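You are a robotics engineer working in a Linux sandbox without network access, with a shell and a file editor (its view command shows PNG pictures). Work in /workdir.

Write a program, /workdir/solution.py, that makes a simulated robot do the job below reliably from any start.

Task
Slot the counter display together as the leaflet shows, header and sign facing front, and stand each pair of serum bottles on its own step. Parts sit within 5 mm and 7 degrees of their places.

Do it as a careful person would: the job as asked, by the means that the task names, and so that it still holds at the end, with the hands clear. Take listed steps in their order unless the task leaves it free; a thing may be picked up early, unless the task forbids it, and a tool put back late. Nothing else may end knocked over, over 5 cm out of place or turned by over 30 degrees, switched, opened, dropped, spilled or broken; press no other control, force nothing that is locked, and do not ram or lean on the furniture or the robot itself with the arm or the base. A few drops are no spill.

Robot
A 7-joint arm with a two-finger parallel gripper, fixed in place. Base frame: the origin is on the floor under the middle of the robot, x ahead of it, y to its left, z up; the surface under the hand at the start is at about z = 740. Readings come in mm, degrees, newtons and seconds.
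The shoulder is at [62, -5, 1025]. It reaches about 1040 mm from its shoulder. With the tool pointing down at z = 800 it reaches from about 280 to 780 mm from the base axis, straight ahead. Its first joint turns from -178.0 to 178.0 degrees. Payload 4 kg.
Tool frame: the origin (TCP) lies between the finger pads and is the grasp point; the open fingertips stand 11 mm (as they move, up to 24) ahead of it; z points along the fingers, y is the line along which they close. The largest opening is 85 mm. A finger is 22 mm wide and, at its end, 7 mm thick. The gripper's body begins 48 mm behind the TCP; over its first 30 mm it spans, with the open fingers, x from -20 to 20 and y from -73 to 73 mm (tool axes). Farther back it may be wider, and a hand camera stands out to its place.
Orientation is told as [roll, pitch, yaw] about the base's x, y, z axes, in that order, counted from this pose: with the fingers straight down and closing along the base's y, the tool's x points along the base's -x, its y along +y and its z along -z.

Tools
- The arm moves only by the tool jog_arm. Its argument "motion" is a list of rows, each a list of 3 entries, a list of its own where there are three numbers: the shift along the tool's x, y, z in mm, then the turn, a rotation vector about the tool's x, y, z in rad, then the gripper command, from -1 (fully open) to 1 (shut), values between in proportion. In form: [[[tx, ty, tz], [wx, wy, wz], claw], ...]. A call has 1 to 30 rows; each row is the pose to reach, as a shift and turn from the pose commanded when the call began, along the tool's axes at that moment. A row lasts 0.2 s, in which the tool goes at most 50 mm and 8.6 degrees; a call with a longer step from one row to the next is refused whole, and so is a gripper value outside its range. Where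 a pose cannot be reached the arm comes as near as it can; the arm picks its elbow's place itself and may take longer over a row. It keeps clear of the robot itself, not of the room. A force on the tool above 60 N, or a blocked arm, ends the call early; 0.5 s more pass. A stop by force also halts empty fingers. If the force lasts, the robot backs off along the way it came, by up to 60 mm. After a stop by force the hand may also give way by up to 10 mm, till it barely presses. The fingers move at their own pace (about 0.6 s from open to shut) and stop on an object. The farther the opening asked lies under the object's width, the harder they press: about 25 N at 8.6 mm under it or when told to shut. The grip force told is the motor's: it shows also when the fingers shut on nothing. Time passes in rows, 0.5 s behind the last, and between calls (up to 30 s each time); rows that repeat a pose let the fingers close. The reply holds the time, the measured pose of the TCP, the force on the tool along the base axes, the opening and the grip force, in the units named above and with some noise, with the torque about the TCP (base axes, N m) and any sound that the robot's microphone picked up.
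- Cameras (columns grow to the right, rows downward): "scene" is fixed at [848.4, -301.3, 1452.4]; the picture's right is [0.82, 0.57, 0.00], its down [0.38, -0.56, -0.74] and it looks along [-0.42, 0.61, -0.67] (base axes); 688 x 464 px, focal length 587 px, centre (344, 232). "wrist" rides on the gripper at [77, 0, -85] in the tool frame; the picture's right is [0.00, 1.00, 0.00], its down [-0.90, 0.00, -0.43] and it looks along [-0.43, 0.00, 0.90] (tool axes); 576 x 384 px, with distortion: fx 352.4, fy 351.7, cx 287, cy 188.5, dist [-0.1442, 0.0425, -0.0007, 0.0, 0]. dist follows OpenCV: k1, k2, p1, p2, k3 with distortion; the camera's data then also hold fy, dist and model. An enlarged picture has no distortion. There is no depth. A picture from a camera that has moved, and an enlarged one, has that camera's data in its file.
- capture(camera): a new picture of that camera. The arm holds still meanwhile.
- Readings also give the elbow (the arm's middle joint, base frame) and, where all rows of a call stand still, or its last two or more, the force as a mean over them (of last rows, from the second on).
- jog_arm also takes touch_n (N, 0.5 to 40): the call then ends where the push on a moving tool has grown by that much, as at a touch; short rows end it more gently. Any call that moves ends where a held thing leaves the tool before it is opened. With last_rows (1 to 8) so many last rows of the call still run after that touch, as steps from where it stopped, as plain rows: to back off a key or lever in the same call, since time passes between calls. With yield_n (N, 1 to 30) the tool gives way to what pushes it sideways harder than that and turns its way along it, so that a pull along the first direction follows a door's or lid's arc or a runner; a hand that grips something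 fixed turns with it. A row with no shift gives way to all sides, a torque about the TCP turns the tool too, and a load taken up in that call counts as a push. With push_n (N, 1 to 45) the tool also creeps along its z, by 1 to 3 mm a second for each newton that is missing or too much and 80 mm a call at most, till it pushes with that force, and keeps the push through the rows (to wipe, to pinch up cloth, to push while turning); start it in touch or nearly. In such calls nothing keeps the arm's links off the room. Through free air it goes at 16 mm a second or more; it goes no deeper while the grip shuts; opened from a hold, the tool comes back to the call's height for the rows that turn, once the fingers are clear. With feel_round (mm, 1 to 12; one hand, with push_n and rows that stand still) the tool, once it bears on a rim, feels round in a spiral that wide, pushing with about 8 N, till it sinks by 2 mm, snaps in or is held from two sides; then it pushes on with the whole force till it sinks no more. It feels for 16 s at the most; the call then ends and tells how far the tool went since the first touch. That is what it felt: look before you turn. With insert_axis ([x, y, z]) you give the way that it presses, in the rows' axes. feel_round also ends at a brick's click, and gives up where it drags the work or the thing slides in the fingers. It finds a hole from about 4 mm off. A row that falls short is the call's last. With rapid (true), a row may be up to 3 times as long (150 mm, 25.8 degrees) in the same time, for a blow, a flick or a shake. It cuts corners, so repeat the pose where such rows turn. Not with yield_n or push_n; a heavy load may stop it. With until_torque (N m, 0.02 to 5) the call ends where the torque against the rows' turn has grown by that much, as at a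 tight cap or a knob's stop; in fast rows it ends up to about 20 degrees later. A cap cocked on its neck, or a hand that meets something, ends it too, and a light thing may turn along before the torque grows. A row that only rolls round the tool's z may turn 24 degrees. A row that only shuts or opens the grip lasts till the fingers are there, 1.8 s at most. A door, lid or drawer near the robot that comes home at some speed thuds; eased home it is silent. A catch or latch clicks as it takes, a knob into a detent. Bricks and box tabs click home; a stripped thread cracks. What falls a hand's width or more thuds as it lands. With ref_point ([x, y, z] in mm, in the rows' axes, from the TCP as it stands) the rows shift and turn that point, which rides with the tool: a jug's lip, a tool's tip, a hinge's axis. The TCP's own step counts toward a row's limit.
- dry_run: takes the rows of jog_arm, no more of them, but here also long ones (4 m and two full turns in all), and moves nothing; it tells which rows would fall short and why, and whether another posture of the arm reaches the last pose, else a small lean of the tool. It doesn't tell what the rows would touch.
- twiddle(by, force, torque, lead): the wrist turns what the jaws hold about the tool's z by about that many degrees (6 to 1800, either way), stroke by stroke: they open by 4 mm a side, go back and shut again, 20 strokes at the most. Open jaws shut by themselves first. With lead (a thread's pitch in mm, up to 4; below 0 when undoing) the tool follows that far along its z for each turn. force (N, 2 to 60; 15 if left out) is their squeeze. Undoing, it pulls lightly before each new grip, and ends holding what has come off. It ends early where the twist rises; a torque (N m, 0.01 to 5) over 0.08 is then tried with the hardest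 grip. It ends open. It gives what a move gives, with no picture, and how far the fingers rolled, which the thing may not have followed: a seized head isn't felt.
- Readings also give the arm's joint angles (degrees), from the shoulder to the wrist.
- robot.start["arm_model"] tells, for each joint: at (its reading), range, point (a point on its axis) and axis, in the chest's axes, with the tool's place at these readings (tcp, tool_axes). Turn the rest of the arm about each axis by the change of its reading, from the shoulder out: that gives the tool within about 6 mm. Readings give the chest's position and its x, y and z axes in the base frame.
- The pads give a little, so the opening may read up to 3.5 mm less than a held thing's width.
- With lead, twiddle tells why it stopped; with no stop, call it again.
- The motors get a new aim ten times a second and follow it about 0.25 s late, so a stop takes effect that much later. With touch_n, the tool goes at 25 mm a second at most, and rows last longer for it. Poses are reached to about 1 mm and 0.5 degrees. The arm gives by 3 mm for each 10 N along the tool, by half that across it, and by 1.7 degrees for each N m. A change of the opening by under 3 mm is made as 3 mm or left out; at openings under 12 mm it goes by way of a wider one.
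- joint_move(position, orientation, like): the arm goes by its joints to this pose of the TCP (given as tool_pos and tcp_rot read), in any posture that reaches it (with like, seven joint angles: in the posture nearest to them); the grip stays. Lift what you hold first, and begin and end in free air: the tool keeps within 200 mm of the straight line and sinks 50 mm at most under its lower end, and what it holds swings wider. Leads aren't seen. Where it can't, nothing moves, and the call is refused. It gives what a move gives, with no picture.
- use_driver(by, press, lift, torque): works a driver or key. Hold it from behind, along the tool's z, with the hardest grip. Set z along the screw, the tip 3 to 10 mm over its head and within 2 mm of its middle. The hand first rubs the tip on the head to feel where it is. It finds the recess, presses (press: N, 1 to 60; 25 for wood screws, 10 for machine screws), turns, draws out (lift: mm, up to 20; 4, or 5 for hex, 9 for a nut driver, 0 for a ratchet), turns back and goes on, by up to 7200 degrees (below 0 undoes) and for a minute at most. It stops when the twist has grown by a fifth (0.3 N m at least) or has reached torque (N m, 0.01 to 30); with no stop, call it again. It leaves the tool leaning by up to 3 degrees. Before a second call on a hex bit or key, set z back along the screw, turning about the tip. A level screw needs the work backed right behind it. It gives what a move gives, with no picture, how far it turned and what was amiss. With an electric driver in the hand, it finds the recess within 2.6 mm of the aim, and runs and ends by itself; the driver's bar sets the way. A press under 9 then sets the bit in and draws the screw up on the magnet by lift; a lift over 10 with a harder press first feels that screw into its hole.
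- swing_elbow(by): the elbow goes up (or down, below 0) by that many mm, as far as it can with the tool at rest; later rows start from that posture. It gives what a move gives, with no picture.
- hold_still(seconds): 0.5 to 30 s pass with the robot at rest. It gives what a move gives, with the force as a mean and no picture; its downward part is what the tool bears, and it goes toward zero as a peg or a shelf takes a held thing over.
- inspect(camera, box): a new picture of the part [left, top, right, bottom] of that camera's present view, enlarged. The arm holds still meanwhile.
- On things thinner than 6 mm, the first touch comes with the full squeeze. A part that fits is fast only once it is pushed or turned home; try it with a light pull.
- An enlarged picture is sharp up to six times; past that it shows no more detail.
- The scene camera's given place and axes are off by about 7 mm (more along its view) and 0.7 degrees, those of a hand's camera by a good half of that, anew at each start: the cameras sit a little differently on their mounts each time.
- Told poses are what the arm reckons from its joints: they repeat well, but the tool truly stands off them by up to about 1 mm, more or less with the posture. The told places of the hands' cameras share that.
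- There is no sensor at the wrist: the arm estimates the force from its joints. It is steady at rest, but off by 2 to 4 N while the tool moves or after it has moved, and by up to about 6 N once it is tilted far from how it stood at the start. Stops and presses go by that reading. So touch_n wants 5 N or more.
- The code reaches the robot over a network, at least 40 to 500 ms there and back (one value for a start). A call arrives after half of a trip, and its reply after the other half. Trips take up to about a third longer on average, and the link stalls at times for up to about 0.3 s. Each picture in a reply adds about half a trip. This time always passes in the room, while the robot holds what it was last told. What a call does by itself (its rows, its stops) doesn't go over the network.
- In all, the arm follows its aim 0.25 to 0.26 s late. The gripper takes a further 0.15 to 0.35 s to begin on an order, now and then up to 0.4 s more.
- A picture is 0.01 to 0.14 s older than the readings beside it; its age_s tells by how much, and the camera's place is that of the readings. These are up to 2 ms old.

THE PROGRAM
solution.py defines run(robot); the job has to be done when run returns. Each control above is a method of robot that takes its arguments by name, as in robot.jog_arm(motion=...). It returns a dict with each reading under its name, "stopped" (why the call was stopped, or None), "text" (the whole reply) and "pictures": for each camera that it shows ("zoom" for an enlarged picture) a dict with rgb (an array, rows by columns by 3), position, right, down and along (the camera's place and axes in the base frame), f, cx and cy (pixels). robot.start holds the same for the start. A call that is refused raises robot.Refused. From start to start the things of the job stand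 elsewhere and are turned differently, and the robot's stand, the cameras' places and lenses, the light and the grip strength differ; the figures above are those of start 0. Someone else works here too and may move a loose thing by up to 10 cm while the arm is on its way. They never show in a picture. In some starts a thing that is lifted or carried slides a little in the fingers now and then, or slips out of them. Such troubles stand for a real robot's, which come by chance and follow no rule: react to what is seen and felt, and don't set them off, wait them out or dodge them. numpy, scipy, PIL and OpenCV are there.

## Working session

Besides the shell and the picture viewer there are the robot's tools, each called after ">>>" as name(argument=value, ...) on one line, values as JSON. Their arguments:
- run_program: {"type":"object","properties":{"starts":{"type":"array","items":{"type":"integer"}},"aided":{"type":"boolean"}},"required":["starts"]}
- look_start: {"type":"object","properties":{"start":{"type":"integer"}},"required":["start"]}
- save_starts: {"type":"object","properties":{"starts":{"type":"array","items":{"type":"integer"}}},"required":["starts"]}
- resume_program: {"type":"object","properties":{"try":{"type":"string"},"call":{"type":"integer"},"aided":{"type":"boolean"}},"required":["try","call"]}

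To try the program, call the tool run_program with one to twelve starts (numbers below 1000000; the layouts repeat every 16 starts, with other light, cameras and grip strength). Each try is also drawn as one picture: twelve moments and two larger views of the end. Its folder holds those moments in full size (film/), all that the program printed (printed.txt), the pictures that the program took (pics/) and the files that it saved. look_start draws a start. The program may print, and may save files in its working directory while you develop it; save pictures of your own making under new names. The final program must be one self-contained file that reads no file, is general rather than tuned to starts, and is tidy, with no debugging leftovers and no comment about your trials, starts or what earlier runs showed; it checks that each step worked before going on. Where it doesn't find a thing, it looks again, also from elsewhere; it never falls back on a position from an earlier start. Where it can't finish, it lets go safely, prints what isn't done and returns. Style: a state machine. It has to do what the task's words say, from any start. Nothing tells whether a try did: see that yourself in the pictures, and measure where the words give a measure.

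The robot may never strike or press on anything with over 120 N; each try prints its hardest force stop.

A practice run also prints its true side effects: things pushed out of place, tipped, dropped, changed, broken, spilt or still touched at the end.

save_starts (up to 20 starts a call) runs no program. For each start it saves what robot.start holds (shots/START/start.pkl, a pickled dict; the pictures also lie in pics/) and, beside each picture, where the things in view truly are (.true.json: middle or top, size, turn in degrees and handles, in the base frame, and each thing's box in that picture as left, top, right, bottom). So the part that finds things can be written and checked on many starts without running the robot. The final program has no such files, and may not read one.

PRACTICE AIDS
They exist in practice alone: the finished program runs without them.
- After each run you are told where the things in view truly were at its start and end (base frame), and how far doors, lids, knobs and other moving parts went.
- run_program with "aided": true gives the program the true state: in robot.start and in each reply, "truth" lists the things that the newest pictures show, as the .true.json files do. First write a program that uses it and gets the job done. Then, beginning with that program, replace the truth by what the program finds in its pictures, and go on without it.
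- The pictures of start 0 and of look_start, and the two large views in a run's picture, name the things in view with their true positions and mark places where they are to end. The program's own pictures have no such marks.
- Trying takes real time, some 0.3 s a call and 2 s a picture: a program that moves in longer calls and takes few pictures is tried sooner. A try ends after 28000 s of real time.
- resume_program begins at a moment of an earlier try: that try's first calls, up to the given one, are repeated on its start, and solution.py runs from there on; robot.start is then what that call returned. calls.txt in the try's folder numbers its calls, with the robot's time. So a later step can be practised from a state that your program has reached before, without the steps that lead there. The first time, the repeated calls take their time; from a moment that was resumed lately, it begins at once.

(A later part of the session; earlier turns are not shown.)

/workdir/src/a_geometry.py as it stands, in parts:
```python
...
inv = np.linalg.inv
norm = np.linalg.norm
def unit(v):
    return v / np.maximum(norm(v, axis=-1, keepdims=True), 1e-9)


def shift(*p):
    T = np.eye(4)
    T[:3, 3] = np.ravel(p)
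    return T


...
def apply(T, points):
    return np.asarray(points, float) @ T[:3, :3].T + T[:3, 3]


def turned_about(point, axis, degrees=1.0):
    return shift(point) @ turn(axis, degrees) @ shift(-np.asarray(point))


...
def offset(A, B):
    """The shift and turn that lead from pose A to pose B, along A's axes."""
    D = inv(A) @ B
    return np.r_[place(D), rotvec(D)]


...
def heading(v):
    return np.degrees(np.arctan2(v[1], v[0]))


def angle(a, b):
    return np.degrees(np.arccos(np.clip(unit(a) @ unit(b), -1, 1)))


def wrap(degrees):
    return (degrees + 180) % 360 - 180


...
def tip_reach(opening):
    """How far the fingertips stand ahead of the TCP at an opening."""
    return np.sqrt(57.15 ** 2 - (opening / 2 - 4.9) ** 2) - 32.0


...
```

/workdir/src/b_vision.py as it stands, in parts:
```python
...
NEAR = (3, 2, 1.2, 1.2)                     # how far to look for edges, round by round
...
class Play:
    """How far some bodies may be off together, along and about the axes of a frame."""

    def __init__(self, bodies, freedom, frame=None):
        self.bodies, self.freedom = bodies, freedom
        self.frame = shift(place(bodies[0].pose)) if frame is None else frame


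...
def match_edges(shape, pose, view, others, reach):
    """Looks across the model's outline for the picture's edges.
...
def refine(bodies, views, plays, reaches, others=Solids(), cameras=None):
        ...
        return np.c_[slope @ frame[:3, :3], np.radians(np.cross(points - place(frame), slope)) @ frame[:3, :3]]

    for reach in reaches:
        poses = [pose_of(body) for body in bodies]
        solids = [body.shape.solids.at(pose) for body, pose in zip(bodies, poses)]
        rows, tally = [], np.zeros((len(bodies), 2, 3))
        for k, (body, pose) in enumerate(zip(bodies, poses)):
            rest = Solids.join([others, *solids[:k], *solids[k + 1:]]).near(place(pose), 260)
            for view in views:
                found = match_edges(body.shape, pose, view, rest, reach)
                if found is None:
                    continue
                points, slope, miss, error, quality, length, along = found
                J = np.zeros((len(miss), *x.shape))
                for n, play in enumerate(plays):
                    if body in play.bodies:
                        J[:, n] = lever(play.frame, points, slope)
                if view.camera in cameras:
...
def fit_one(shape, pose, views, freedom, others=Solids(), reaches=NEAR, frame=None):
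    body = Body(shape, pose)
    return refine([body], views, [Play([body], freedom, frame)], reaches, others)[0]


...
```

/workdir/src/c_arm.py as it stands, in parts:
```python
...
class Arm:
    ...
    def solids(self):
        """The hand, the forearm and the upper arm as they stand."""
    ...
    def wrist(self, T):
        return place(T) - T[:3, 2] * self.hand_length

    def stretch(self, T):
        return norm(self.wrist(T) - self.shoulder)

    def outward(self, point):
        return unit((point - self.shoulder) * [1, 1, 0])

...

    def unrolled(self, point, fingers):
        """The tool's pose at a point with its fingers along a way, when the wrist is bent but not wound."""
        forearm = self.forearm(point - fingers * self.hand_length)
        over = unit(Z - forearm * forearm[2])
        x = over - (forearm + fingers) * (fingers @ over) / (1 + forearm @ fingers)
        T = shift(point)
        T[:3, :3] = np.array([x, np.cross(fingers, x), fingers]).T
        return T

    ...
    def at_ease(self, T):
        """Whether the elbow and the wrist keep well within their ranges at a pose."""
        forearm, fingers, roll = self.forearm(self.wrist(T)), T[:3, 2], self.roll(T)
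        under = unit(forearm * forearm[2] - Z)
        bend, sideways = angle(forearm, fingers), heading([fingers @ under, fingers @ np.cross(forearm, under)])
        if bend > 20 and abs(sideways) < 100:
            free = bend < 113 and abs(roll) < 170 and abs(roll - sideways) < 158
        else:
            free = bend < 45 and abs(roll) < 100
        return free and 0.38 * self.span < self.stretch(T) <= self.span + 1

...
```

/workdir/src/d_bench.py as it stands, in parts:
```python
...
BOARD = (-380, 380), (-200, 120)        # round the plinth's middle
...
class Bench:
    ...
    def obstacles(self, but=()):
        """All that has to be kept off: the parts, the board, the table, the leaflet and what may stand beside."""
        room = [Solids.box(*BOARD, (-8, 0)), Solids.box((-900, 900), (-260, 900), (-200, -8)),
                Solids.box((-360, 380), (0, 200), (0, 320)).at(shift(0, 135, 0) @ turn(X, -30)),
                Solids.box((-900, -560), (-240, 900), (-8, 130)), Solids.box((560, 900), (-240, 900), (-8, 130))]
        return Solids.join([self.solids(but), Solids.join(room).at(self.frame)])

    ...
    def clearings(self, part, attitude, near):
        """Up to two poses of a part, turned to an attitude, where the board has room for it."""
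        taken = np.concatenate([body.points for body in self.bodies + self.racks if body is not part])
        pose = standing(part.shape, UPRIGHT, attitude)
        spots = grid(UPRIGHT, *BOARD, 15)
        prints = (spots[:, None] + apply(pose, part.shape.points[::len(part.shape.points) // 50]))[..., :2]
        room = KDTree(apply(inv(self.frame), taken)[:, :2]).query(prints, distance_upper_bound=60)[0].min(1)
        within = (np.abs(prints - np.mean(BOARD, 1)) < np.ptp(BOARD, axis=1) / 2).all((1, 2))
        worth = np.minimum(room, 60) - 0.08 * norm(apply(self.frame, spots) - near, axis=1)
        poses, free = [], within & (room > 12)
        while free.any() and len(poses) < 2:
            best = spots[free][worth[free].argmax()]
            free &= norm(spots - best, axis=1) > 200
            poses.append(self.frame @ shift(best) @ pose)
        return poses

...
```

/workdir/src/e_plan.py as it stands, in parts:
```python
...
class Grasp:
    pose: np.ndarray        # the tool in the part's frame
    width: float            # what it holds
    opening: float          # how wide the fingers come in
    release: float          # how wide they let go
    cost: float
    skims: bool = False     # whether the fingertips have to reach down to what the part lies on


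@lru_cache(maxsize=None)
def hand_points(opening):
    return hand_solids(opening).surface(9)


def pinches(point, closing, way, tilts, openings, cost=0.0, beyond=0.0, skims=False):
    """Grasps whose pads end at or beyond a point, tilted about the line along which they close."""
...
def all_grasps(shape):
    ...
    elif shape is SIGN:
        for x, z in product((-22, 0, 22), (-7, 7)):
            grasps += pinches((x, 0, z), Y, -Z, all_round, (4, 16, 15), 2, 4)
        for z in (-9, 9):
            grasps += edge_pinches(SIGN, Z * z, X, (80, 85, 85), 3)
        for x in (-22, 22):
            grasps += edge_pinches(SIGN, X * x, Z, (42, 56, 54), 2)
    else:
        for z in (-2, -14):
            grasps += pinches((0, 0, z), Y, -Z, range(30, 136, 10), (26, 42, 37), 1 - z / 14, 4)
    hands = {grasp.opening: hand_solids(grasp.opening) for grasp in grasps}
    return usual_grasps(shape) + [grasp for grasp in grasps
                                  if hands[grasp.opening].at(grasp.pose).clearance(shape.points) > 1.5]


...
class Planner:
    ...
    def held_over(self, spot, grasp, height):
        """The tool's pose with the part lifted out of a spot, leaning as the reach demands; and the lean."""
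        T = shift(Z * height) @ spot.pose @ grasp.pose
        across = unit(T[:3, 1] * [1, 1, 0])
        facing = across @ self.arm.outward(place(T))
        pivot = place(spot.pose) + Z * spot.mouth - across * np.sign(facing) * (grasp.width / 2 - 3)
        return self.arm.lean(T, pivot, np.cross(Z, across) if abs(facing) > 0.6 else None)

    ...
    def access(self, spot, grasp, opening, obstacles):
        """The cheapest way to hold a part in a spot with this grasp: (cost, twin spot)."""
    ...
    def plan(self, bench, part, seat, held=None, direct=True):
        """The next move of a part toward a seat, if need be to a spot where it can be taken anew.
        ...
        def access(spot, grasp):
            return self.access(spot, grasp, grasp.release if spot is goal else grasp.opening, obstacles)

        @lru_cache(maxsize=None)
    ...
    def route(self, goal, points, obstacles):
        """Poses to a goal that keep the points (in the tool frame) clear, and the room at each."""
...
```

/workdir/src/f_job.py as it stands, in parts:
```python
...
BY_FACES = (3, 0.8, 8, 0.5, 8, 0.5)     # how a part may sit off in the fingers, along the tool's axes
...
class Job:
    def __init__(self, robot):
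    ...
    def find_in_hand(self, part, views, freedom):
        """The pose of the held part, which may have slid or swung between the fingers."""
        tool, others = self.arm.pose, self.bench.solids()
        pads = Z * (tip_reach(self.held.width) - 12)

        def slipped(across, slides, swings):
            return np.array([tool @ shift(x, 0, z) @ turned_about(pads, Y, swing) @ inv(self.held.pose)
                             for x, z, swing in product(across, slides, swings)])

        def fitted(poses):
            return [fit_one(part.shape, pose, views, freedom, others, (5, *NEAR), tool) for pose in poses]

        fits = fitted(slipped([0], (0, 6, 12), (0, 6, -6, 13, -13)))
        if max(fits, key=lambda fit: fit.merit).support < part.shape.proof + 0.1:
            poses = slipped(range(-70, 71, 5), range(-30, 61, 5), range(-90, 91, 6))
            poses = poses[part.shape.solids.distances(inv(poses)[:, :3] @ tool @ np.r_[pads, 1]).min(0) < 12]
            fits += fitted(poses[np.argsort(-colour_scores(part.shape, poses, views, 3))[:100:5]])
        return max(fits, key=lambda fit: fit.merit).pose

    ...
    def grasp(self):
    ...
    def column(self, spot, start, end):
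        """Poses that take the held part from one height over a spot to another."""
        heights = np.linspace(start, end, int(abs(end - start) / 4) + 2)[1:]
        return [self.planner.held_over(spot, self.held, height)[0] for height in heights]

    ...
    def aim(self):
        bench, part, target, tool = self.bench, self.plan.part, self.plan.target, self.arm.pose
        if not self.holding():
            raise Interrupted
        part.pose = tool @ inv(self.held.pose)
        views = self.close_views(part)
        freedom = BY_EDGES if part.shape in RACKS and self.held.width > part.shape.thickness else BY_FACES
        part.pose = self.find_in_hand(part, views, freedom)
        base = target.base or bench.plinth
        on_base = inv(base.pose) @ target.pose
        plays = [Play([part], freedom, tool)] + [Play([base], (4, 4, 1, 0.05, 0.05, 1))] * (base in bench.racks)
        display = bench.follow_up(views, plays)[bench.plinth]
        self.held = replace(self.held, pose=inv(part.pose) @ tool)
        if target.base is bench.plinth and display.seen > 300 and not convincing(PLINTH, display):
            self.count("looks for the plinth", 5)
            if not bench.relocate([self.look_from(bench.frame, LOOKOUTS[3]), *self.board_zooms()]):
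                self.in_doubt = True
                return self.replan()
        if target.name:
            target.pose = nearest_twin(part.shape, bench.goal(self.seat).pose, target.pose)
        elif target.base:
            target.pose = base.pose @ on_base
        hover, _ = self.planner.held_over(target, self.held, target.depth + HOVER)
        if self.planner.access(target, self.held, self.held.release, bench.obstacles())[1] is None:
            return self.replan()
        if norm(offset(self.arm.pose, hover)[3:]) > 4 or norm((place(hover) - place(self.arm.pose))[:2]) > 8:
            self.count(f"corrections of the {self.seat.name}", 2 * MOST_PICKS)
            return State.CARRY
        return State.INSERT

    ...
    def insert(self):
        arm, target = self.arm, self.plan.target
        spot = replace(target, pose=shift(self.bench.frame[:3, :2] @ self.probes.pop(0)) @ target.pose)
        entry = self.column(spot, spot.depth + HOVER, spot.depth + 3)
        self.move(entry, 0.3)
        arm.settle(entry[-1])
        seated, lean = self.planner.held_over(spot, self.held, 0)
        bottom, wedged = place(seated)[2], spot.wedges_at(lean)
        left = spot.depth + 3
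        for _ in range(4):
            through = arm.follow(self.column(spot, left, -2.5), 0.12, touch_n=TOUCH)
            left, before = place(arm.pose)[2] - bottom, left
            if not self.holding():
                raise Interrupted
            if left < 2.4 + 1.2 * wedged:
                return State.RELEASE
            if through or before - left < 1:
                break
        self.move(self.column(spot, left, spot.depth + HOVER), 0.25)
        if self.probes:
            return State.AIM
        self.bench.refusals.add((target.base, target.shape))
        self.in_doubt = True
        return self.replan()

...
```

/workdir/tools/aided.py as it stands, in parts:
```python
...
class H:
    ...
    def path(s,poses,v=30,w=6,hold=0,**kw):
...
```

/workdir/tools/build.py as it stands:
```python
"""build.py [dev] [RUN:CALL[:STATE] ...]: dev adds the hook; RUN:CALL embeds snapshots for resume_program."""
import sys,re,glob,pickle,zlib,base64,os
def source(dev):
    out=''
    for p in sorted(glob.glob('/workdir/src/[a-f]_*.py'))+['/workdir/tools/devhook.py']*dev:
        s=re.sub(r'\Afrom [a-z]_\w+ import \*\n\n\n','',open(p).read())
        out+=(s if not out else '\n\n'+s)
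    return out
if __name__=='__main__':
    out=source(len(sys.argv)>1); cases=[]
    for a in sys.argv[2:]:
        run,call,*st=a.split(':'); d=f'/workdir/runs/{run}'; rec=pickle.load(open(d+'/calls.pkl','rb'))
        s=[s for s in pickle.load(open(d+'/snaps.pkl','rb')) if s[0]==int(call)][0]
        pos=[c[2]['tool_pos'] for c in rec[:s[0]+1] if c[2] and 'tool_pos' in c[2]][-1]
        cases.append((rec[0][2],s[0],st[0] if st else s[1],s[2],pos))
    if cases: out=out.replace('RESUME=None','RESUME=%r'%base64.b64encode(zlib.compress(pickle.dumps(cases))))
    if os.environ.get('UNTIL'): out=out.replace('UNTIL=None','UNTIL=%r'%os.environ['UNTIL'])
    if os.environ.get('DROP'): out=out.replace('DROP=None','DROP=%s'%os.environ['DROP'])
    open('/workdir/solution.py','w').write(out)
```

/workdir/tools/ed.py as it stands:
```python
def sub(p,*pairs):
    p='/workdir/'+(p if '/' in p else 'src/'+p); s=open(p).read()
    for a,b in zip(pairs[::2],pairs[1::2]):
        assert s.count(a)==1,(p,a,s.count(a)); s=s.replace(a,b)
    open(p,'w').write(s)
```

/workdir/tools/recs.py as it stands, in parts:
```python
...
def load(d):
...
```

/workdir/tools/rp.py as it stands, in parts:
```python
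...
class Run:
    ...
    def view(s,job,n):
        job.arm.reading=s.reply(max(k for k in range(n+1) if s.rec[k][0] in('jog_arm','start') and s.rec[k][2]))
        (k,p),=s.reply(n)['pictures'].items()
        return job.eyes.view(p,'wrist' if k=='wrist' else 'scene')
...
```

```bash
cd /workdir; sed -i 's/if st!=.aim. or call+2>=len(r.rec) or r.rec\[call+1\]\[0\]!=.capture.: continue/if st!="aim" or call+2>=len(r.rec) or r.rec[call+1][0]!="capture": continue/' tools/bench_hand.py; time python tools/bench_hand.py "" 019,020,023 > /tmp/b0.txt 2>&1; cut -c1-150 /tmp/b0.txt | grep -v "023_start3" | head -50; grep -c 023_start3 /tmp/b0.txt
PYTHONPATH=tools python - <<'E'
from ed import sub
sub('src/f_job.py',"plays = [Play([part], freedom, tool)] + [","plays = [Play([part], np.minimum(freedom, 0.5), tool)] + [")
E
time python tools/bench_hand.py "" 019,020,023 > /tmp/b1.txt 2>&1; cut -c1-150 /tmp/b1.txt | head -60
```

```text
020_start8 190 Stuck('too many looks for the plinth')
header         11 med [-0.05  0.26 -0.57] sd [0.93 0.56 0.66] | prior med [ 0.8  -0.5   0.17] sd [1.4  1.   1.21] t 1.8
      019_start115 156 prior [ 0.96  1.64 -0.64] fit [-2.21  1.51 -2.43] -0
pink bottle    14 med [-0.16 -0.19 -1.54] sd [0.43 0.25 0.49] | prior med [-0.5  -0.15 -1.6 ] sd [1.15 0.96 1.36] t 1.2
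purple bottle  41 med [ 0.36 -0.84 -0.83] sd [0.71 0.66 0.78] | prior med [ 0.46 -1.17 -0.95] sd [1.36 0.94 1.36] t 1.1
      019_start115 182 prior [-3.13 -0.3  -0.69] fit [-2.22  0.07 -2.16] -0
side           25 med [-0.3  -0.26  1.33] sd [1.09 0.36 0.54] | prior med [-0.25  0.1   0.57] sd [1.43 1.26 0.77] t 1.5
      020_start1 57 prior [-0.29  0.47  0.85] fit [ 2.25 -0.6   1.74] 1
sign           10 med [-0.38  0.36 -0.  ] sd [0.62 0.54 0.39] | prior med [-0.08  0.49  0.33] sd [1.53 1.19 1.88] t 1.1
step           52 med [-0.04  0.11  0.12] sd [0.57 0.45 0.38] | prior med [0.09 0.34 0.42] sd [0.79 1.07 0.76] t 1.6
      019_start122 130 prior [0.67 2.21 9.28] fit [-0.33  1.19 -0.48] -6
      019_start4 129 prior [ 0.16 -1.44  2.14] fit [-0.27  0.23 -0.45] -4
yellow bottle  17 med [-0.12 -0.57 -1.12] sd [0.61 0.76 0.41] | prior med [-0.19 -0.61 -1.09] sd [1.67 0.85 0.35] t 1.4
14
020_start8 190 Stuck('too many looks for the plinth')
023_start3 482 Stuck('too many corrections of the right purple bottle')
header         11 med [-0.07  0.36 -0.9 ] sd [1.12 0.61 0.98] | prior med [ 0.77 -0.21  0.23] sd [1.34 0.9  1.34] t 1.6
pink bottle    14 med [-0.17 -0.15 -1.59] sd [0.4  0.3  0.61] | prior med [-0.5  -0.14 -1.52] sd [1.14 0.94 1.4 ] t 1.4
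purple bottle  40 med [ 0.38 -1.05 -0.72] sd [0.61 0.51 1.25] | prior med [ 0.46 -1.19 -0.84] sd [1.32 0.9  1.37] t 1.1
      019_start115 182 prior [-3.14 -0.29 -0.57] fit [-2.21  0.02 -2.27] -0
      023_start3 422 prior [-0.73  1.05  3.01] fit [ 1.48 -1.03  2.08] 1
      023_start3 428 prior [ 1.08 -0.28 -0.1 ] fit [ 0.47 -0.51 -2.08] 13
      023_start3 440 prior [ 0.34 -0.88  0.05] fit [ 0.31 -0.72 -1.63] 13
      023_start3 467 prior [ 1.3  -1.51  1.1 ] fit [ 1.91 -1.69  2.6 ] -1
      023_start3 470 prior [ 4.14 -3.96  6.2 ] fit [ 1.37 -1.06  2.13] 1
side           25 med [-0.4  -0.28  1.35] sd [1.17 0.35 0.37] | prior med [-0.25  0.13  0.58] sd [1.38 1.23 0.79] t 1.4
sign           10 med [-0.14  0.41 -0.12] sd [0.85 0.43 0.56] | prior med [-0.08  0.49  0.32] sd [1.6  1.18 1.84] t 1.0
      019_start2 345 prior [-1.64 -0.98  1.78] fit [ 5.    0.35 -4.6 ] 1
step           52 med [-0.09  0.12  0.1 ] sd [0.63 0.44 0.38] | prior med [0.11 0.36 0.43] sd [0.77 1.05 0.76] t 1.5
      019_start122 130 prior [0.67 2.21 9.28] fit [-0.41  1.2  -0.67] -6
      019_start4 129 prior [ 0.17 -1.42  2.17] fit [-0.3   0.27 -0.49] -4
yellow bottle  17 med [-0.14 -0.49 -1.16] sd [0.65 0.62 0.51] | prior med [-0.17 -0.58 -1.05] sd [1.65 0.83 0.38] t 1.5
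      023_start3 397 prior [-0.7  -0.07 -0.34] fit [1.73 1.63 0.36] -0
real	2m4.328s
user	4m2.826s
sys	0m0.506s

real	2m2.935s
user	4m0.198s
sys	0m0.439s
```

```bash
cd /workdir; grep -A6 "^479" runs/023_start3/log.txt | cut -c1-220; cat > /tmp/a.py <<'E'
import sys; sys.path.insert(0,'tools')
from rp import *
r=Run('023_start3')
for n in range(482,494):
    k,a,rep=r.rec[n]
    if rep: print(n,k,np.round(rep['tool_pos'],1),np.round(rep['tcp_rot']),rep['width'],rep['ft_force'],str(rep['stopped'])[:60], len(a.get('motion',[])),[ (np.round(t['centre']),t['tilt']) for t in rep.get('truth',[]) if 'bottle' in t['name'] and t['centre'][2]>890])
for call in (422,428,434,440):
    job=r.job(call,'aim'); part=job.plan.part
    vs=[r.view(job,call+1),r.view(job,call+2)]
    tool=job.arm.pose; self=job
    pads = Z * (tip_reach(self.held.width) - 12)
    for z,swing in product((0,6,12),(0,6,-6,13,-13)):
        pose=tool @ shift(0, 0, z) @ turned_about(pads, Y, swing) @ inv(self.held.pose)
        f=fit_one(part.shape, pose, vs, BY_FACES, job.bench.solids(), (5, *NEAR), tool)
        print(f'{angle(f.pose[:3,2],Z):.0f}:{f.seen:.0f}/{f.support:.2f}',end=' ')
    print()
E
python /tmp/a.py; ls runs/023_start3/film
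```

```text
479 760s aim>carry slip(-4.3 -0.5 8.3 0.0 -8.4 -0.1) fit 267/0.79 err(0.1 -0.4 -6.4) tilt 8/4 | base fit 2741/0.85 err(1.3 -1.1 -0.4) tilt 0/0
482 762s aim>insert slip(0.1 0.0 -2.2 0.1 3.2 0.5) fit 268/0.76 err(-0.2 -0.8 -3.5) tilt 3/12 | base fit 2822/0.85 err(1.3 -0.9 -0.1) tilt 0/0
484 768s insert>release stops [] left -0.1 F(-1.5 0.1 3.6) probes 7
   ! 491 None ['heard: thud'] F [-2.6, 0.3, 0.4] w 37.2
491 771s verify>search misfit(-0.2 -1.2 1.5) 0.0 fit 444/0.12 err(66.2 0.4 0.2) tilt 0/0
493 806s search>choose missing ['purple bottle'] yell(238.8 -176.0 13.9)t90 yell(355.2 -185.5 34.3)t1 err(-0.5 -1.8 -0.5) tilt 0/0 cpu21
512 806s choose>search 
482 jog_arm [509.8 511.4 949. ] [ -2.  80. -91.] 25.5 [-2.9, -1.1, -0.8] None 4 [(array([509., 532., 945.]), 12), (array([463., 580., 910.]), 0)]
00_0s.png
01_23s.png
02_76s.png
03_100s.png
04_130s.png
05_212s.png
06_276s.png
07_398s.png
08_497s.png
09_619s.png
10_864s.png
11_934s.pngTraceback (most recent call last):
  File "/tmp/a.py", line 6, in <module>
    if rep: print(n,k,np.round(rep['tool_pos'],1),np.round(rep['tcp_rot']),rep['width'],rep['ft_force'],str(rep['stopped'])[:60], len(a.get('motion',[])),[ (np.round(t['centre']),t['tilt']) for t in rep.get('truth',[]) if 'bottle' in t['name'] and t['centre'][2]>890])
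                               ~~~^^^^^^^^^^^^
KeyError: 'tool_pos'
```

```bash
cd /workdir; sed -i "s/    if rep: print(n,k,np.round/    if rep and 'tool_pos' in rep: print(n,k,np.round/" /tmp/a.py; python /tmp/a.py
```

```text
482 jog_arm [509.8 511.4 949. ] [ -2.  80. -91.] 25.5 [-2.9, -1.1, -0.8] None 4 [(array([509., 532., 945.]), 12), (array([463., 580., 910.]), 0)]
485 jog_arm [511.  514.1 927.9] [  2.  76. -87.] 25.5 [-1.2, -1.5, 0.4] None 3 [(array([511., 535., 923.]), 9), (array([463., 580., 910.]), 0)]
486 jog_arm [510.7 514.2 929.2] [  0.  76. -89.] 25.5 [-2.3, -1.6, 0.2] None 1 [(array([511., 535., 924.]), 8), (array([463., 580., 910.]), 0)]
487 jog_arm [510.2 512.9 929.2] [  2.  76. -87.] 25.5 [-1.9, -0.9, 0.5] None 1 [(array([510., 533., 924.]), 9), (array([463., 580., 910.]), 0)]
488 jog_arm [511.1 514.  928.3] [  0.  76. -89.] 25.5 [-2.3, -0.7, -0.1] None 1 [(array([511., 535., 923.]), 8), (array([463., 580., 910.]), 0)]
489 jog_arm [510.  514.1 919.8] [  2.  77. -87.] 25.5 [-1.5, 0.1, 3.6] None 3 [(array([510., 534., 915.]), 9), (array([463., 580., 910.]), 0)]
490 jog_arm [510.3 514.  917.7] [  2.  77. -87.] 37.2 [-2.2, 0.0, 0.4] None 4 [(array([463., 580., 910.]), 0)]
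491 jog_arm [510.5 464.9 929.2] [  2.  77. -87.] 37.2 [-2.6, 0.3, 0.4] None 4 [(array([463., 580., 910.]), 0)]
1:270/0.87 7:276/0.83 2:267/0.91 10:282/0.80 12:266/0.86 0:287/0.59 8:275/0.69 11:271/0.70 14:284/0.75 24:256/0.70 5:280/0.60 6:281/0.61 12:273/0.72 29:293/0.70 13:269/0.70 
7:264/0.83 1:258/0.91 12:269/0.88 23:258/0.78 13:271/0.89 1:266/0.89 8:257/0.77 1:266/0.89 9:262/0.73 12:269/0.85 10:282/0.62 10:272/0.57 10:274/0.73 21:288/0.68 24:263/0.71 
6:268/0.86 2:255/0.94 11:262/0.85 3:262/0.95 13:257/0.83 2:255/0.94 13:270/0.69 2:255/0.95 14:271/0.70 12:262/0.84 10:262/0.73 8:264/0.67 10:263/0.74 8:273/0.55 15:260/0.68 
9:269/0.79 1:262/0.87 13:267/0.87 23:276/0.78 14:262/0.84 1:262/0.87 10:264/0.78 0:264/0.87 10:271/0.78 13:265/0.85 11:272/0.63 8:275/0.58 11:272/0.62 20:287/0.67 14:263/0.68 
```

```bash
cd /workdir; PYTHONPATH=tools python - <<'E'
from ed import sub
sub('src/f_job.py',"plays = [Play([part], np.minimum(freedom, 0.5), tool)] + [","plays = [Play([part], freedom, tool, 2)] + [",
'''        fits = fitted(slipped([0], (0, 6, 12), (0, 6, -6, 13, -13)))
        if max(fits, key=lambda fit: fit.merit).support < part.shape.proof + 0.1:''',
'''        def likelihood(fit):
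            slip = offset(part.pose, fit.pose)
            return fit.merit - 0.003 * fit.seen * min(norm(slip[:3]) + norm(slip[3:]), 20)

        fits = fitted(slipped([0], (0, 6, 12), (0, 6, -6, 13, -13)))
        if max(fits, key=likelihood).support < part.shape.proof + 0.1:''',
"        return max(fits, key=lambda fit: fit.merit).pose","        return max(fits, key=likelihood).pose")
sub('src/b_vision.py','''    def __init__(self, bodies, freedom, frame=None):
        self.bodies, self.freedom = bodies, freedom
''','''    def __init__(self, bodies, freedom, frame=None, reach=np.inf):
        self.bodies, self.freedom, self.reach = bodies, freedom, reach
''','''            for view in views:
                found = match_edges(body.shape, pose, view, rest, reach)''','''            within = min([reach] + [play.reach for play in plays if body in play.bodies])
            for view in views:
                found = match_edges(body.shape, pose, view, rest, within)''')
E
time python tools/bench_hand.py "" 019,020,023 > /tmp/b1.txt 2>&1; cut -c1-150 /tmp/b1.txt | head -60
```

```text
020_start8 190 Stuck('too many looks for the plinth')
023_start3 482 Stuck('too many corrections of the right purple bottle')
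header         11 med [-0.05  0.26 -0.57] sd [0.9  0.55 0.65] | prior med [ 0.8  -0.5   0.17] sd [1.4  1.   1.21] t 1.5
      019_start115 156 prior [ 0.96  1.64 -0.64] fit [-2.2   1.51 -2.43] -0
pink bottle    14 med [-0.16 -0.19 -1.54] sd [0.43 0.25 0.49] | prior med [-0.5  -0.15 -1.6 ] sd [1.15 0.96 1.36] t 1.5
purple bottle  40 med [ 0.51 -0.93 -0.65] sd [0.72 0.44 1.2 ] | prior med [ 0.48 -1.19 -0.86] sd [1.34 0.9  1.37] t 1.1
      019_start115 182 prior [-3.13 -0.3  -0.68] fit [-2.22  0.07 -2.16] -0
      023_start3 446 prior [ 0.5  -1.32 -0.57] fit [ 1.   -1.67 -1.07] 5
      023_start3 467 prior [ 1.3  -1.51  1.1 ] fit [ 2.   -1.74  2.76] -1
      023_start3 473 prior [ 0.09 -1.49 -1.85] fit [-1.78  0.19 -6.14] -8
side           25 med [-0.3  -0.27  1.33] sd [1.1  0.36 0.54] | prior med [-0.25  0.1   0.56] sd [1.43 1.26 0.77] t 1.6
      020_start1 57 prior [-0.29  0.47  0.86] fit [ 2.25 -0.59  1.73] 1
sign           10 med [-0.37  0.36 -0.  ] sd [0.62 0.53 0.38] | prior med [-0.08  0.49  0.33] sd [1.53 1.19 1.88] t 0.9
step           52 med [-0.04  0.11  0.12] sd [0.57 0.46 0.38] | prior med [0.09 0.34 0.42] sd [0.79 1.07 0.76] t 1.6
      019_start122 130 prior [0.67 2.21 9.28] fit [-0.33  1.19 -0.48] -6
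      019_start4 129 prior [ 0.16 -1.44  2.14] fit [-0.27  0.24 -0.45] -4
yellow bottle  17 med [-0.12 -0.57 -1.12] sd [0.61 0.76 0.42] | prior med [-0.19 -0.62 -1.09] sd [1.67 0.85 0.35] t 1.7
      023_start3 397 prior [-0.7  -0.07 -0.34] fit [1.81 1.75 0.61] -0
real	2m10.597s
user	4m15.261s
sys	0m0.416s
```

```bash
cd /workdir; cat > /tmp/a.py <<'E'
import sys; sys.path.insert(0,'tools')
from rp import *
r=Run('024_start5')
def info(arm,T):
    forearm, fingers, roll = arm.forearm(arm.wrist(T)), T[:3, 2], arm.roll(T)
    under = unit(forearm * forearm[2] - Z)
    bend, sideways = angle(forearm, fingers), heading([fingers @ under, fingers @ np.cross(forearm, under)])
    return np.round([bend,sideways,roll,roll-sideways,arm.stretch(T)/arm.span*100,norm((arm.wrist(T)-arm.shoulder)[:2])/arm.span*100]),arm.at_ease(T)
for call in (396,402):
    job=r.job(call,'carry'); t=job.plan.target; arm=job.arm
    for h in (0,3,25): print(h,info(arm,job.planner.held_over(t,job.held,h)[0]))
    poses,rooms=job.planner.route(job.planner.held_over(t,job.held,25)[0],hand_points(26),job.bench.obstacles())
    for T in poses[::2]: print('  ',info(arm,T))
print(r.start['arm_model'])
E
python /tmp/a.py
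```

```text
0 (array([  78.,   92.,  -65., -157.,   48.,   40.]), np.True_)
3 (array([  78.,   92.,  -65., -157.,   48.,   40.]), np.True_)
25 (array([  78.,   92.,  -66., -159.,   47.,   40.]), np.False_)
   (array([ 53., -13., -16.,  -3.,  71.,  70.]), np.True_)
   (array([ 52., -17., -19.,  -2.,  69.,  68.]), np.True_)
   (array([ 46., -29., -25.,   4.,  64.,  63.]), np.True_)
   (array([ 44., -45., -32.,  13.,  59.,  59.]), np.True_)
   (array([ 46., -63., -38.,  24.,  55.,  54.]), np.True_)
   (array([ 52., -76., -45.,  31.,  50.,  50.]), np.True_)
   (array([ 61., -84., -51.,  33.,  48.,  47.]), np.True_)
   (array([  69.,   93.,  -58., -151.,   46.,   44.]), np.True_)
   (array([  77.,   93.,  -64., -157.,   45.,   41.]), np.True_)
   (array([  78.,   92.,  -66., -159.,   47.,   40.]), np.False_)
0 (array([  81.,   85.,  -71., -156.,   48.,   39.]), np.True_)
3 (array([  81.,   85.,  -71., -156.,   48.,   39.]), np.True_)
25 (array([  81.,   85.,  -72., -157.,   46.,   39.]), np.True_)
   (array([87., -3., -6., -3., 90., 66.]), np.True_)
   (array([ 74., -10., -16.,  -6.,  83.,  58.]), np.True_)
   (array([ 63., -21., -25.,  -4.,  75.,  51.]), np.True_)
   (array([ 56., -38., -35.,   3.,  68.,  45.]), np.True_)
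   (array([ 57., -58., -45.,  13.,  60.,  41.]), np.True_)
   (array([ 64., -73., -55.,  18.,  54.,  39.]), np.True_)
   (array([ 74., -81., -65.,  16.,  50.,  39.]), np.True_)
   (array([ 82., -84., -72.,  12.,  47.,  39.]), np.True_)
   (array([ 81., -85., -72.,  13.,  45.,  39.]), np.True_)
   (array([ 81., -86., -72.,  14.,  43.,  39.]), np.True_)
   (array([ 80., -87., -72.,  15.,  42.,  39.]), np.True_)
   (array([ 80., -88., -72.,  16.,  40.,  39.]), np.True_)
   (array([ 80., -90., -72.,  17.,  40.,  39.]), np.True_)
   (array([ 80., -91., -72.,  18.,  39.,  39.]), np.True_)
   (array([  80.,   88.,  -72., -161.,   39.,   39.]), np.False_)
   (array([  80.,   87.,  -72., -160.,   40.,   39.]), np.False_)
   (array([  80.,   86.,  -72., -159.,   40.,   39.]), np.False_)
   (array([  81.,   86.,  -72., -158.,   42.,   39.]), np.False_)
   (array([  81.,   85.,  -72., -158.,   43.,   39.]), np.True_)
   (array([  81.,   85.,  -72., -157.,   45.,   39.]), np.True_)
{'at': [62.03, 16.66, -2.97, 82.25, 0.94, 81.08, 114.92], 'range': [[-175.0, 175.0], [-126.0, 126.0], [-175.0, 175.0], [2.0, 145.0], [-175.0, 175.0], [-117.0, 117.0], [-175.0, 175.0]], 'point': [[60.0, 0.0, -128.4], [64.7, -2.5, 0.0], [98.7, 47.7, 201.6], [121.2, 103.7, 403.2], [202.4, 293.1, 371.1], [246.5, 388.0, 354.7], [246.5, 388.1, 187.3]], 'axis': [[0.0, 0.0, 1.0], [-0.8832, 0.469, 0.0], [-0.1344, -0.2532, -0.958], [-0.9053, 0.4245, 0.0149], [-0.4174, -0.8955, 0.1544], [-0.9065, 0.4223, -0.0013], [-0.0014, 0.0, 1.0]], 'slides': [False, False, False, False, False, False, False], 'tcp': [246.7, 388.1, 45.2], 'tool_axes': [[-1.0, 0.001, -0.0014], [0.001, 1.0, 0.0], [0.0014, 0.0, -1.0]]}
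```

```bash
cd /workdir; PYTHONPATH=tools python - <<'E'
from ed import sub
sub('src/c_arm.py','''    def unrolled(self, point, fingers):
        """The tool's pose at a point with its fingers along a way, when the wrist is bent but not wound."""
        forearm = self.forearm(point - fingers * self.hand_length)
        over = unit(Z - forearm * forearm[2])
''','''    def forearm_axes(self, wrist):
        """The forearm's way, and the ways across it to its right and to its upper side."""
        forearm, right = self.forearm(wrist), np.cross(self.outward(wrist), Z)
        return forearm, right, np.cross(right, forearm)

    def unrolled(self, point, fingers):
        """The tool's pose at a point with its fingers along a way, when the wrist is bent but not wound."""
        forearm, _, over = self.forearm_axes(point - fingers * self.hand_length)
''','''        forearm, fingers, roll = self.forearm(self.wrist(T)), T[:3, 2], self.roll(T)
        under = unit(forearm * forearm[2] - Z)
        bend, sideways = angle(forearm, fingers), heading([fingers @ under, fingers @ np.cross(forearm, under)])
''','''        forearm, right, over = self.forearm_axes(self.wrist(T))
        fingers, roll = T[:3, 2], self.roll(T)
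        bend, sideways = angle(forearm, fingers), heading([-fingers @ over, -fingers @ right])
''')
sub('src/e_plan.py','''    skims: bool = False     # whether the fingertips have to reach down to what the part lies on
''','''    skims: bool = False     # whether the fingertips have to reach down to what the part lies on
    sure: bool = True       # whether the part can be measured well enough in it to be seated
''','''        for z in (-2, -14):
            grasps += pinches((0, 0, z), Y, -Z, range(30, 136, 10), (26, 42, 37), 1 - z / 14, 4)
''','''        for z, tilt in product((0, -10), range(35, 136, 10)):
            cos, sin = np.cos(np.radians(tilt)), np.sin(np.radians(tilt))
            across = pinches((0, 0, z - 10 * cos), Y, -Z, [tilt], (26, 42, 37), 1, (7.5 - 11 * abs(cos)) / sin)
            grasps += [replace(grasp, sure=False) for grasp in across]
''','''            return self.access(spot, grasp, grasp.release if spot is goal else grasp.opening, obstacles)
''','''            if spot is goal and not grasp.sure:
                return np.inf, None
            return self.access(spot, grasp, grasp.release if spot is goal else grasp.opening, obstacles)
''')
sub('src/d_bench.py','''        worth = np.minimum(room, 60) - 0.08 * norm(apply(self.frame, spots) - near, axis=1)
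''','''        inland = prints[..., 1].min(1) - BOARD[1][0] + 10
        worth = np.minimum(room, inland).clip(None, 60) - 0.08 * norm(apply(self.frame, spots) - near, axis=1)
''')
sub('src/f_job.py','''self.column(spot, left, -2.5), 0.12''','''self.column(spot, left, -2.5 if self.held.sure else -9), 0.12''',
'''if left < 2.4 + 1.2 * wedged:''','''if left < (2.4 + 1.2 * wedged if target.base else 8):''')
E
python /tmp/a.py 2>&1 | head -4
cat > /tmp/b.py <<'E'
import sys; sys.path.insert(0,'tools')
from rp import *
# compare the wrist model with the recorded joint angles
for name in ('024_start5','023_start3','019_start2'):
    r=Run(name); arm=Job(r).arm; E=[]
    for k,a,rep in r.rec:
        if rep and 'joint angles' in rep:
            arm.reading=rep; T=arm.pose
            forearm, right, over = arm.forearm_axes(arm.wrist(T)); f=T[:3,2]
            side=heading([-f@over,-f@right]); J=rep['joint angles']
            E.append([angle(forearm,f)-J[5], wrap(side+J[4]), wrap(side-J[4]),wrap(arm.roll(T)-side+J[6])])
    print(name,np.percentile(np.abs(E),[50,90],axis=0).round())
E
python /tmp/b.py
```

```text
0 (array([ 78.,  92., 115.,  23.,  48.,  40.]), np.False_)
3 (array([ 78.,  92., 115.,  23.,  48.,  40.]), np.False_)
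25 (array([ 78.,  92., 114.,  21.,  47.,  40.]), np.False_)
   (array([ 53., -13., -16.,  -3.,  71.,  70.]), np.True_)
024_start5 [[  0.   2.   7.   2.]
 [ 17.   7. 175.   6.]]
023_start3 [[  7.  30.  57.  26.]
 [ 56. 138.  72.  92.]]
019_start2 [[ 1. 17. 17. 13.]
 [ 4. 31. 32. 19.]]
```

```bash
cd /workdir; UNTIL=sign python tools/build.py dev 020_start3:375 020_start5:375 020_start13:230; python tools/lg.py 020_start13 30 | cut -c1-200
```

```text
== 020_start13 layout 13 613s Stopped: too many looks for a way to take the right purple bottle
Not done: right purple bottle, left yellow bottle, right yellow bottle, left pink bottle, right pink bottle, sign
   top step        DROP top step share 0.16 at [251.  69.  98.]
   top step     128 240s carry>EXC 
   top step     130 243s recover>search 
   top step     132 255s search>choose missing []  err(-0.2 0.4 -0.4) tilt 0/0 cpu16
   right purple    DROP right purple bottle share 0.97 at [ 32.  55. 205.]
   right purple 226 412s carry>EXC 
   right purple 228 415s recover>search 
   right purple 230 455s search>choose missing ['purple bottle']  err(-0.5 0.4 -1.0) tilt 0/0 cpu22
   right purple 249 455s choose>search 
   right purple 249 508s search>choose missing ['purple bottle']  err(-0.5 0.5 -0.7) tilt 0/0 cpu22
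   right purple 268 508s choose>search 
   right purple 268 561s search>choose missing ['purple bottle']  err(-0.6 0.3 -0.9) tilt 0/0 cpu24
   right purple 287 561s choose>search 
   right purple 287 613s search>choose missing ['purple bottle']  err(-0.5 0.4 -0.8) tilt 0/0 cpu22
   right purple 306 613s choose>EXC 
```

>>> resume_program(try="020_start3", call=375, aided=true)

```text
start 3: the program ran to its end; ended at 887 s after 208 calls; force stops 0; side effects: none; picture: runs/026_start3/film.png
truly, at the start (base frame, mm): display side middle [277.0, 574.0, 824.0], turned -45.0 degrees; display side middle [235.0, 617.0, 824.0], turned -45.0 degrees; display step middle [677.0, 394.0, 763.0], turned -45.0 degrees; serum bottle middle [393.0, 345.0, 782.0], turned -20.0 degrees; serum bottle middle [252.0, 500.0, 782.0], turned -98.0 degrees; display step middle [620.0, 337.0, 763.0], turned -45.0 degrees; serum bottle middle [475.0, 263.0, 782.0], turned 30.0 degrees; serum bottle middle [358.0, 399.0, 782.0], turned 75.0 degrees; display step middle [564.0, 281.0, 763.0], turned -45.0 degrees; serum bottle middle [311.0, 427.0, 782.0], turned -70.0 degrees; serum bottle middle [434.0, 304.0, 782.0], turned 5.0 degrees; display header middle [327.0, 751.0, 800.0], turned -45.0 degrees; display sign middle [171.0, 687.0, 769.0], turned -45.0 degrees; display work board middle [422.0, 493.0, 750.0], turned -45.0 degrees; display plinth middle [451.0, 522.0, 761.0], turned -45.0 degrees
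truly, at the end (base frame, mm): display side middle [506.0, 477.0, 830.0], turned -45.0 degrees; display side middle [406.0, 575.0, 830.0], turned -44.0 degrees; display step middle [487.0, 558.0, 867.0], turned 136.0 degrees; serum bottle middle [389.0, 505.0, 850.0], turned -3.0 degrees; serum bottle middle [435.0, 460.0, 850.0], turned -126.0 degrees; display step middle [450.0, 520.0, 837.0], turned 136.0 degrees; serum bottle middle [426.0, 543.0, 880.0], turned 154.0 degrees; serum bottle middle [472.0, 498.0, 880.0], turned 59.0 degrees; display step middle [413.0, 482.0, 807.0], turned 135.0 degrees; serum bottle middle [510.0, 535.0, 910.0], turned 116.0 degrees; serum bottle middle [463.0, 580.0, 910.0], turned 160.0 degrees; display header middle [511.0, 582.0, 912.0], turned -45.0 degrees; display sign middle [169.0, 685.0, 769.0], turned -45.0 degrees; display plinth middle [450.0, 520.0, 761.0], turned -44.0 degrees; display work board middle [421.0, 491.0, 750.0], turned -45.0 degrees; display leaflet middle [640.0, 747.0, 873.0], turned -59.0 degrees
Not done: sign
```

>>> resume_program(try="020_start5", call=375, aided=true)

```text
start 5: the program ran to its end; ended at 657 s after 84 calls; force stops 0; side effects: none; picture: runs/027_start5/film.png
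truly, at the start (base frame, mm): display side middle [313.0, 468.0, 824.0], turned -45.0 degrees; display side middle [270.0, 511.0, 824.0], turned -45.0 degrees; display step middle [712.0, 288.0, 763.0], turned -45.0 degrees; serum bottle middle [429.0, 239.0, 782.0], turned -20.0 degrees; serum bottle middle [305.0, 362.0, 782.0], turned -95.0 degrees; display step middle [655.0, 231.0, 763.0], turned -45.0 degrees; serum bottle middle [491.0, 149.0, 782.0], turned 39.0 degrees; serum bottle middle [387.0, 280.0, 782.0], turned -45.0 degrees; display step middle [590.0, 201.0, 763.0], turned 137.0 degrees; serum bottle middle [346.0, 321.0, 782.0], turned -70.0 degrees; serum bottle middle [470.0, 198.0, 782.0], turned 5.0 degrees; display header middle [362.0, 645.0, 800.0], turned -45.0 degrees; display sign middle [206.0, 581.0, 769.0], turned -45.0 degrees; display work board middle [457.0, 387.0, 750.0], turned -45.0 degrees; display plinth middle [486.0, 416.0, 761.0], turned -45.0 degrees
truly, at the end (base frame, mm): display side middle [546.0, 373.0, 830.0], turned -45.0 degrees; display side middle [447.0, 472.0, 830.0], turned -45.0 degrees; display step middle [528.0, 454.0, 867.0], turned -45.0 degrees; serum bottle middle [476.0, 356.0, 850.0], turned -1.0 degrees; serum bottle middle [432.0, 401.0, 850.0], turned -58.0 degrees; display step middle [491.0, 416.0, 837.0], turned -45.0 degrees; serum bottle middle [514.0, 394.0, 880.0], turned 69.0 degrees; serum bottle middle [468.0, 439.0, 880.0], turned -42.0 degrees; display step middle [454.0, 379.0, 807.0], turned 135.0 degrees; serum bottle middle [506.0, 477.0, 910.0], turned -70.0 degrees; serum bottle middle [551.0, 432.0, 910.0], turned 21.0 degrees; display header middle [552.0, 479.0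, 912.0], turned -45.0 degrees; display sign middle [207.0, 581.0, 769.0], turned -45.0 degrees; display plinth middle [489.0, 416.0, 761.0], turned -45.0 degrees; display work board middle [458.0, 387.0, 750.0], turned -45.0 degrees; display leaflet middle [704.0, 595.0, 873.0], turned -33.0 degrees
Not done: sign
```

>>> resume_program(try="020_start13", call=230, aided=true)

```text
start 13: the program ran to its end; ended at 570 s after 107 calls; force stops 0; side effects: none; picture: runs/028_start13/film.png
truly, at the start (base frame, mm): display side middle [206.0, 503.0, 824.0], turned -45.0 degrees; display side middle [164.0, 546.0, 824.0], turned -45.0 degrees; display step middle [606.0, 323.0, 763.0], turned -45.0 degrees; serum bottle middle [341.0, 281.0, 782.0], turned 108.0 degrees; serum bottle middle [199.0, 397.0, 782.0], turned -95.0 degrees; display step middle [549.0, 267.0, 763.0], turned -45.0 degrees; serum bottle middle [404.0, 192.0, 782.0], turned 30.0 degrees; serum bottle middle [282.0, 330.0, 782.0], turned -7.0 degrees; display step middle [493.0, 210.0, 763.0], turned -45.0 degrees; serum bottle middle [248.0, 375.0, 782.0], turned 91.0 degrees; serum bottle middle [363.0, 233.0, 782.0], turned 5.0 degrees; display header middle [256.0, 680.0, 800.0], turned -45.0 degrees; display sign middle [100.0, 617.0, 769.0], turned -45.0 degrees; display work board middle [351.0, 422.0, 750.0], turned -45.0 degrees; display plinth middle [380.0, 451.0, 761.0], turned -45.0 degrees
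truly, at the end (base frame, mm): display side middle [438.0, 408.0, 830.0], turned -45.0 degrees; display side middle [339.0, 507.0, 830.0], turned -45.0 degrees; display step middle [420.0, 489.0, 867.0], turned 135.0 degrees; serum bottle middle [323.0, 436.0, 850.0], turned 130.0 degrees; serum bottle middle [368.0, 392.0, 850.0], turned -126.0 degrees; display step middle [383.0, 451.0, 837.0], turned 136.0 degrees; serum bottle middle [359.0, 474.0, 880.0], turned 67.0 degrees; serum bottle middle [405.0, 429.0, 880.0], turned -23.0 degrees; display step middle [346.0, 414.0, 807.0], turned 135.0 degrees; serum bottle middle [442.0, 467.0, 910.0], turned 80.0 degrees; serum bottle middle [398.0, 512.0, 910.0], turned 25.0 degrees; display header middle [444.0, 514.0, 912.0], turned -45.0 degrees; display sign middle [100.0, 617.0, 769.0], turned -45.0 degrees; display plinth middle [381.0, 451.0, 761.0], turned -45.0 degrees; display work board middle [351.0, 422.0, 750.0], turned -45.0 degrees; display leaflet middle [616.0, 611.0, 873.0], turned -53.0 degrees
Not done: sign
```

```bash
cd /workdir; for r in 026 027 028; do python tools/lg.py $r 30 | cut -c1-200; done
```

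```text
== 026_start3 layout 3 884s Not done: sign
                375 639s search>choose missing [] yell(238.8 -175.8 14.0)t90 purp(25.8 -188.8 12.8)t90 err(-0.6 -1.7 -1.1) tilt 0/0
   left yellow  384 639s choose>approach left yellow bottle cost 2.2 to '' lean 0.0 0.0 tilt 0 0 w26 at(175.0 -80.0 34.0)t0
   right purple 408 672s choose>approach right purple bottle cost 5.6 to '' lean 0.0 0.0 tilt 25 65 w26 at(175.0 10.0 34.0)t0
   right purple 422 701s aim>insert slip(-5.2 -0.1 -0.1 0.0 -1.3 -0.0) fit 422/0.91 err(1.6 -0.8 -1.4) tilt 1/0 | base fit 1064/0.94 err(0.8 -0.8 -0.6) tilt 0/0
   left yellow  458 741s choose>approach left yellow bottle cost 5.0 to '' lean 0.0 0.0 tilt 45 45 w26 at(250.0 -125.0 34.0)t0
== 027_start5 layout 5 654s Not done: sign
                375 561s search>choose missing [] pink(-112.3 -127.7 13.5)t90 err(2.1 0.0 0.1) tilt 0/0
   left pink bo 384 561s choose>approach left pink bottle cost 6.9 to '' lean 0.0 0.0 tilt 17 75 w26 at(355.0 -35.0 34.0)t0
== 028_start13 layout 13 565s Not done: sign
                230 430s search>choose missing []  err(-0.6 0.5 -0.3) tilt 0/0
```

```bash
cd /workdir; cat >> tools/lg.py <<'E'
    try:
        rec=pickle.load(open(d+'/calls.pkl','rb')); T=[c[2]['truth'] for c in rec if c[2] and c[2].get('truth') and any('plinth' in t['name'] for t in c[2]['truth'])][-1]
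        pl=[t for t in T if 'plinth' in t['name']][0]; yk=[k for k in pl if k.startswith(('turn','yaw'))][0]; a=np.radians(pl[yk]); R=np.array([[np.cos(a),np.sin(a),0],[-np.sin(a),np.cos(a),0],[0,0,1]])
        W=[('side',x,9.3,69) for x in(70,-70)]+[('step',0,-52.3+53*k,46+30*k) for k in range(3)]+[('header',0,88.5,151),('sign',0,-97.7,20)]+[('bottle',x,-52.3+53*k,89+30*k) for k in range(3) for x in(32,-32)]
        E=[]
        for nm,*p in W:
            c=[(np.linalg.norm(R@(np.array(t['centre'])-pl['centre'])-p),t) for t in T if nm in t['name']]
            e,t=min(c,key=lambda c:c[0],default=(99,dict(tilt=0,**{yk:pl[yk]}))); y=0 if nm=='bottle' else abs((t[yk]-pl[yk]+180)%360-180); y=min(y,180-y) if nm=='step' else y
            E.append((nm,e,max(t['tilt'],y)))
        print('   END worst mm %s %.1f, deg %s %.0f'%(*max(E,key=lambda e:e[1])[:2],*max(E,key=lambda e:e[2])[::2]))
    except Exception as e: print('   END ?',repr(e))
E
python tools/lg.py 019 0; python tools/build.py dev
```

```text
== 019_start2 layout 2 656s The display stands complete.
   END worst mm bottle 2.5, deg side 1
== 019_start4 layout 4 442s The display stands complete.
   END worst mm bottle 1.5, deg side 0
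== 019_start7 layout 7 478s The display stands complete.
   END worst mm bottle 1.9, deg side 1
== 019_start115 layout 3 882s The display stands complete.
   END worst mm bottle 2.1, deg side 0
== 019_start121 layout 9 442s The display stands complete.
   END worst mm header 2.5, deg step 1
== 019_start122 layout 10 627s The display stands complete.
   END worst mm bottle 3.0, deg side 0
```

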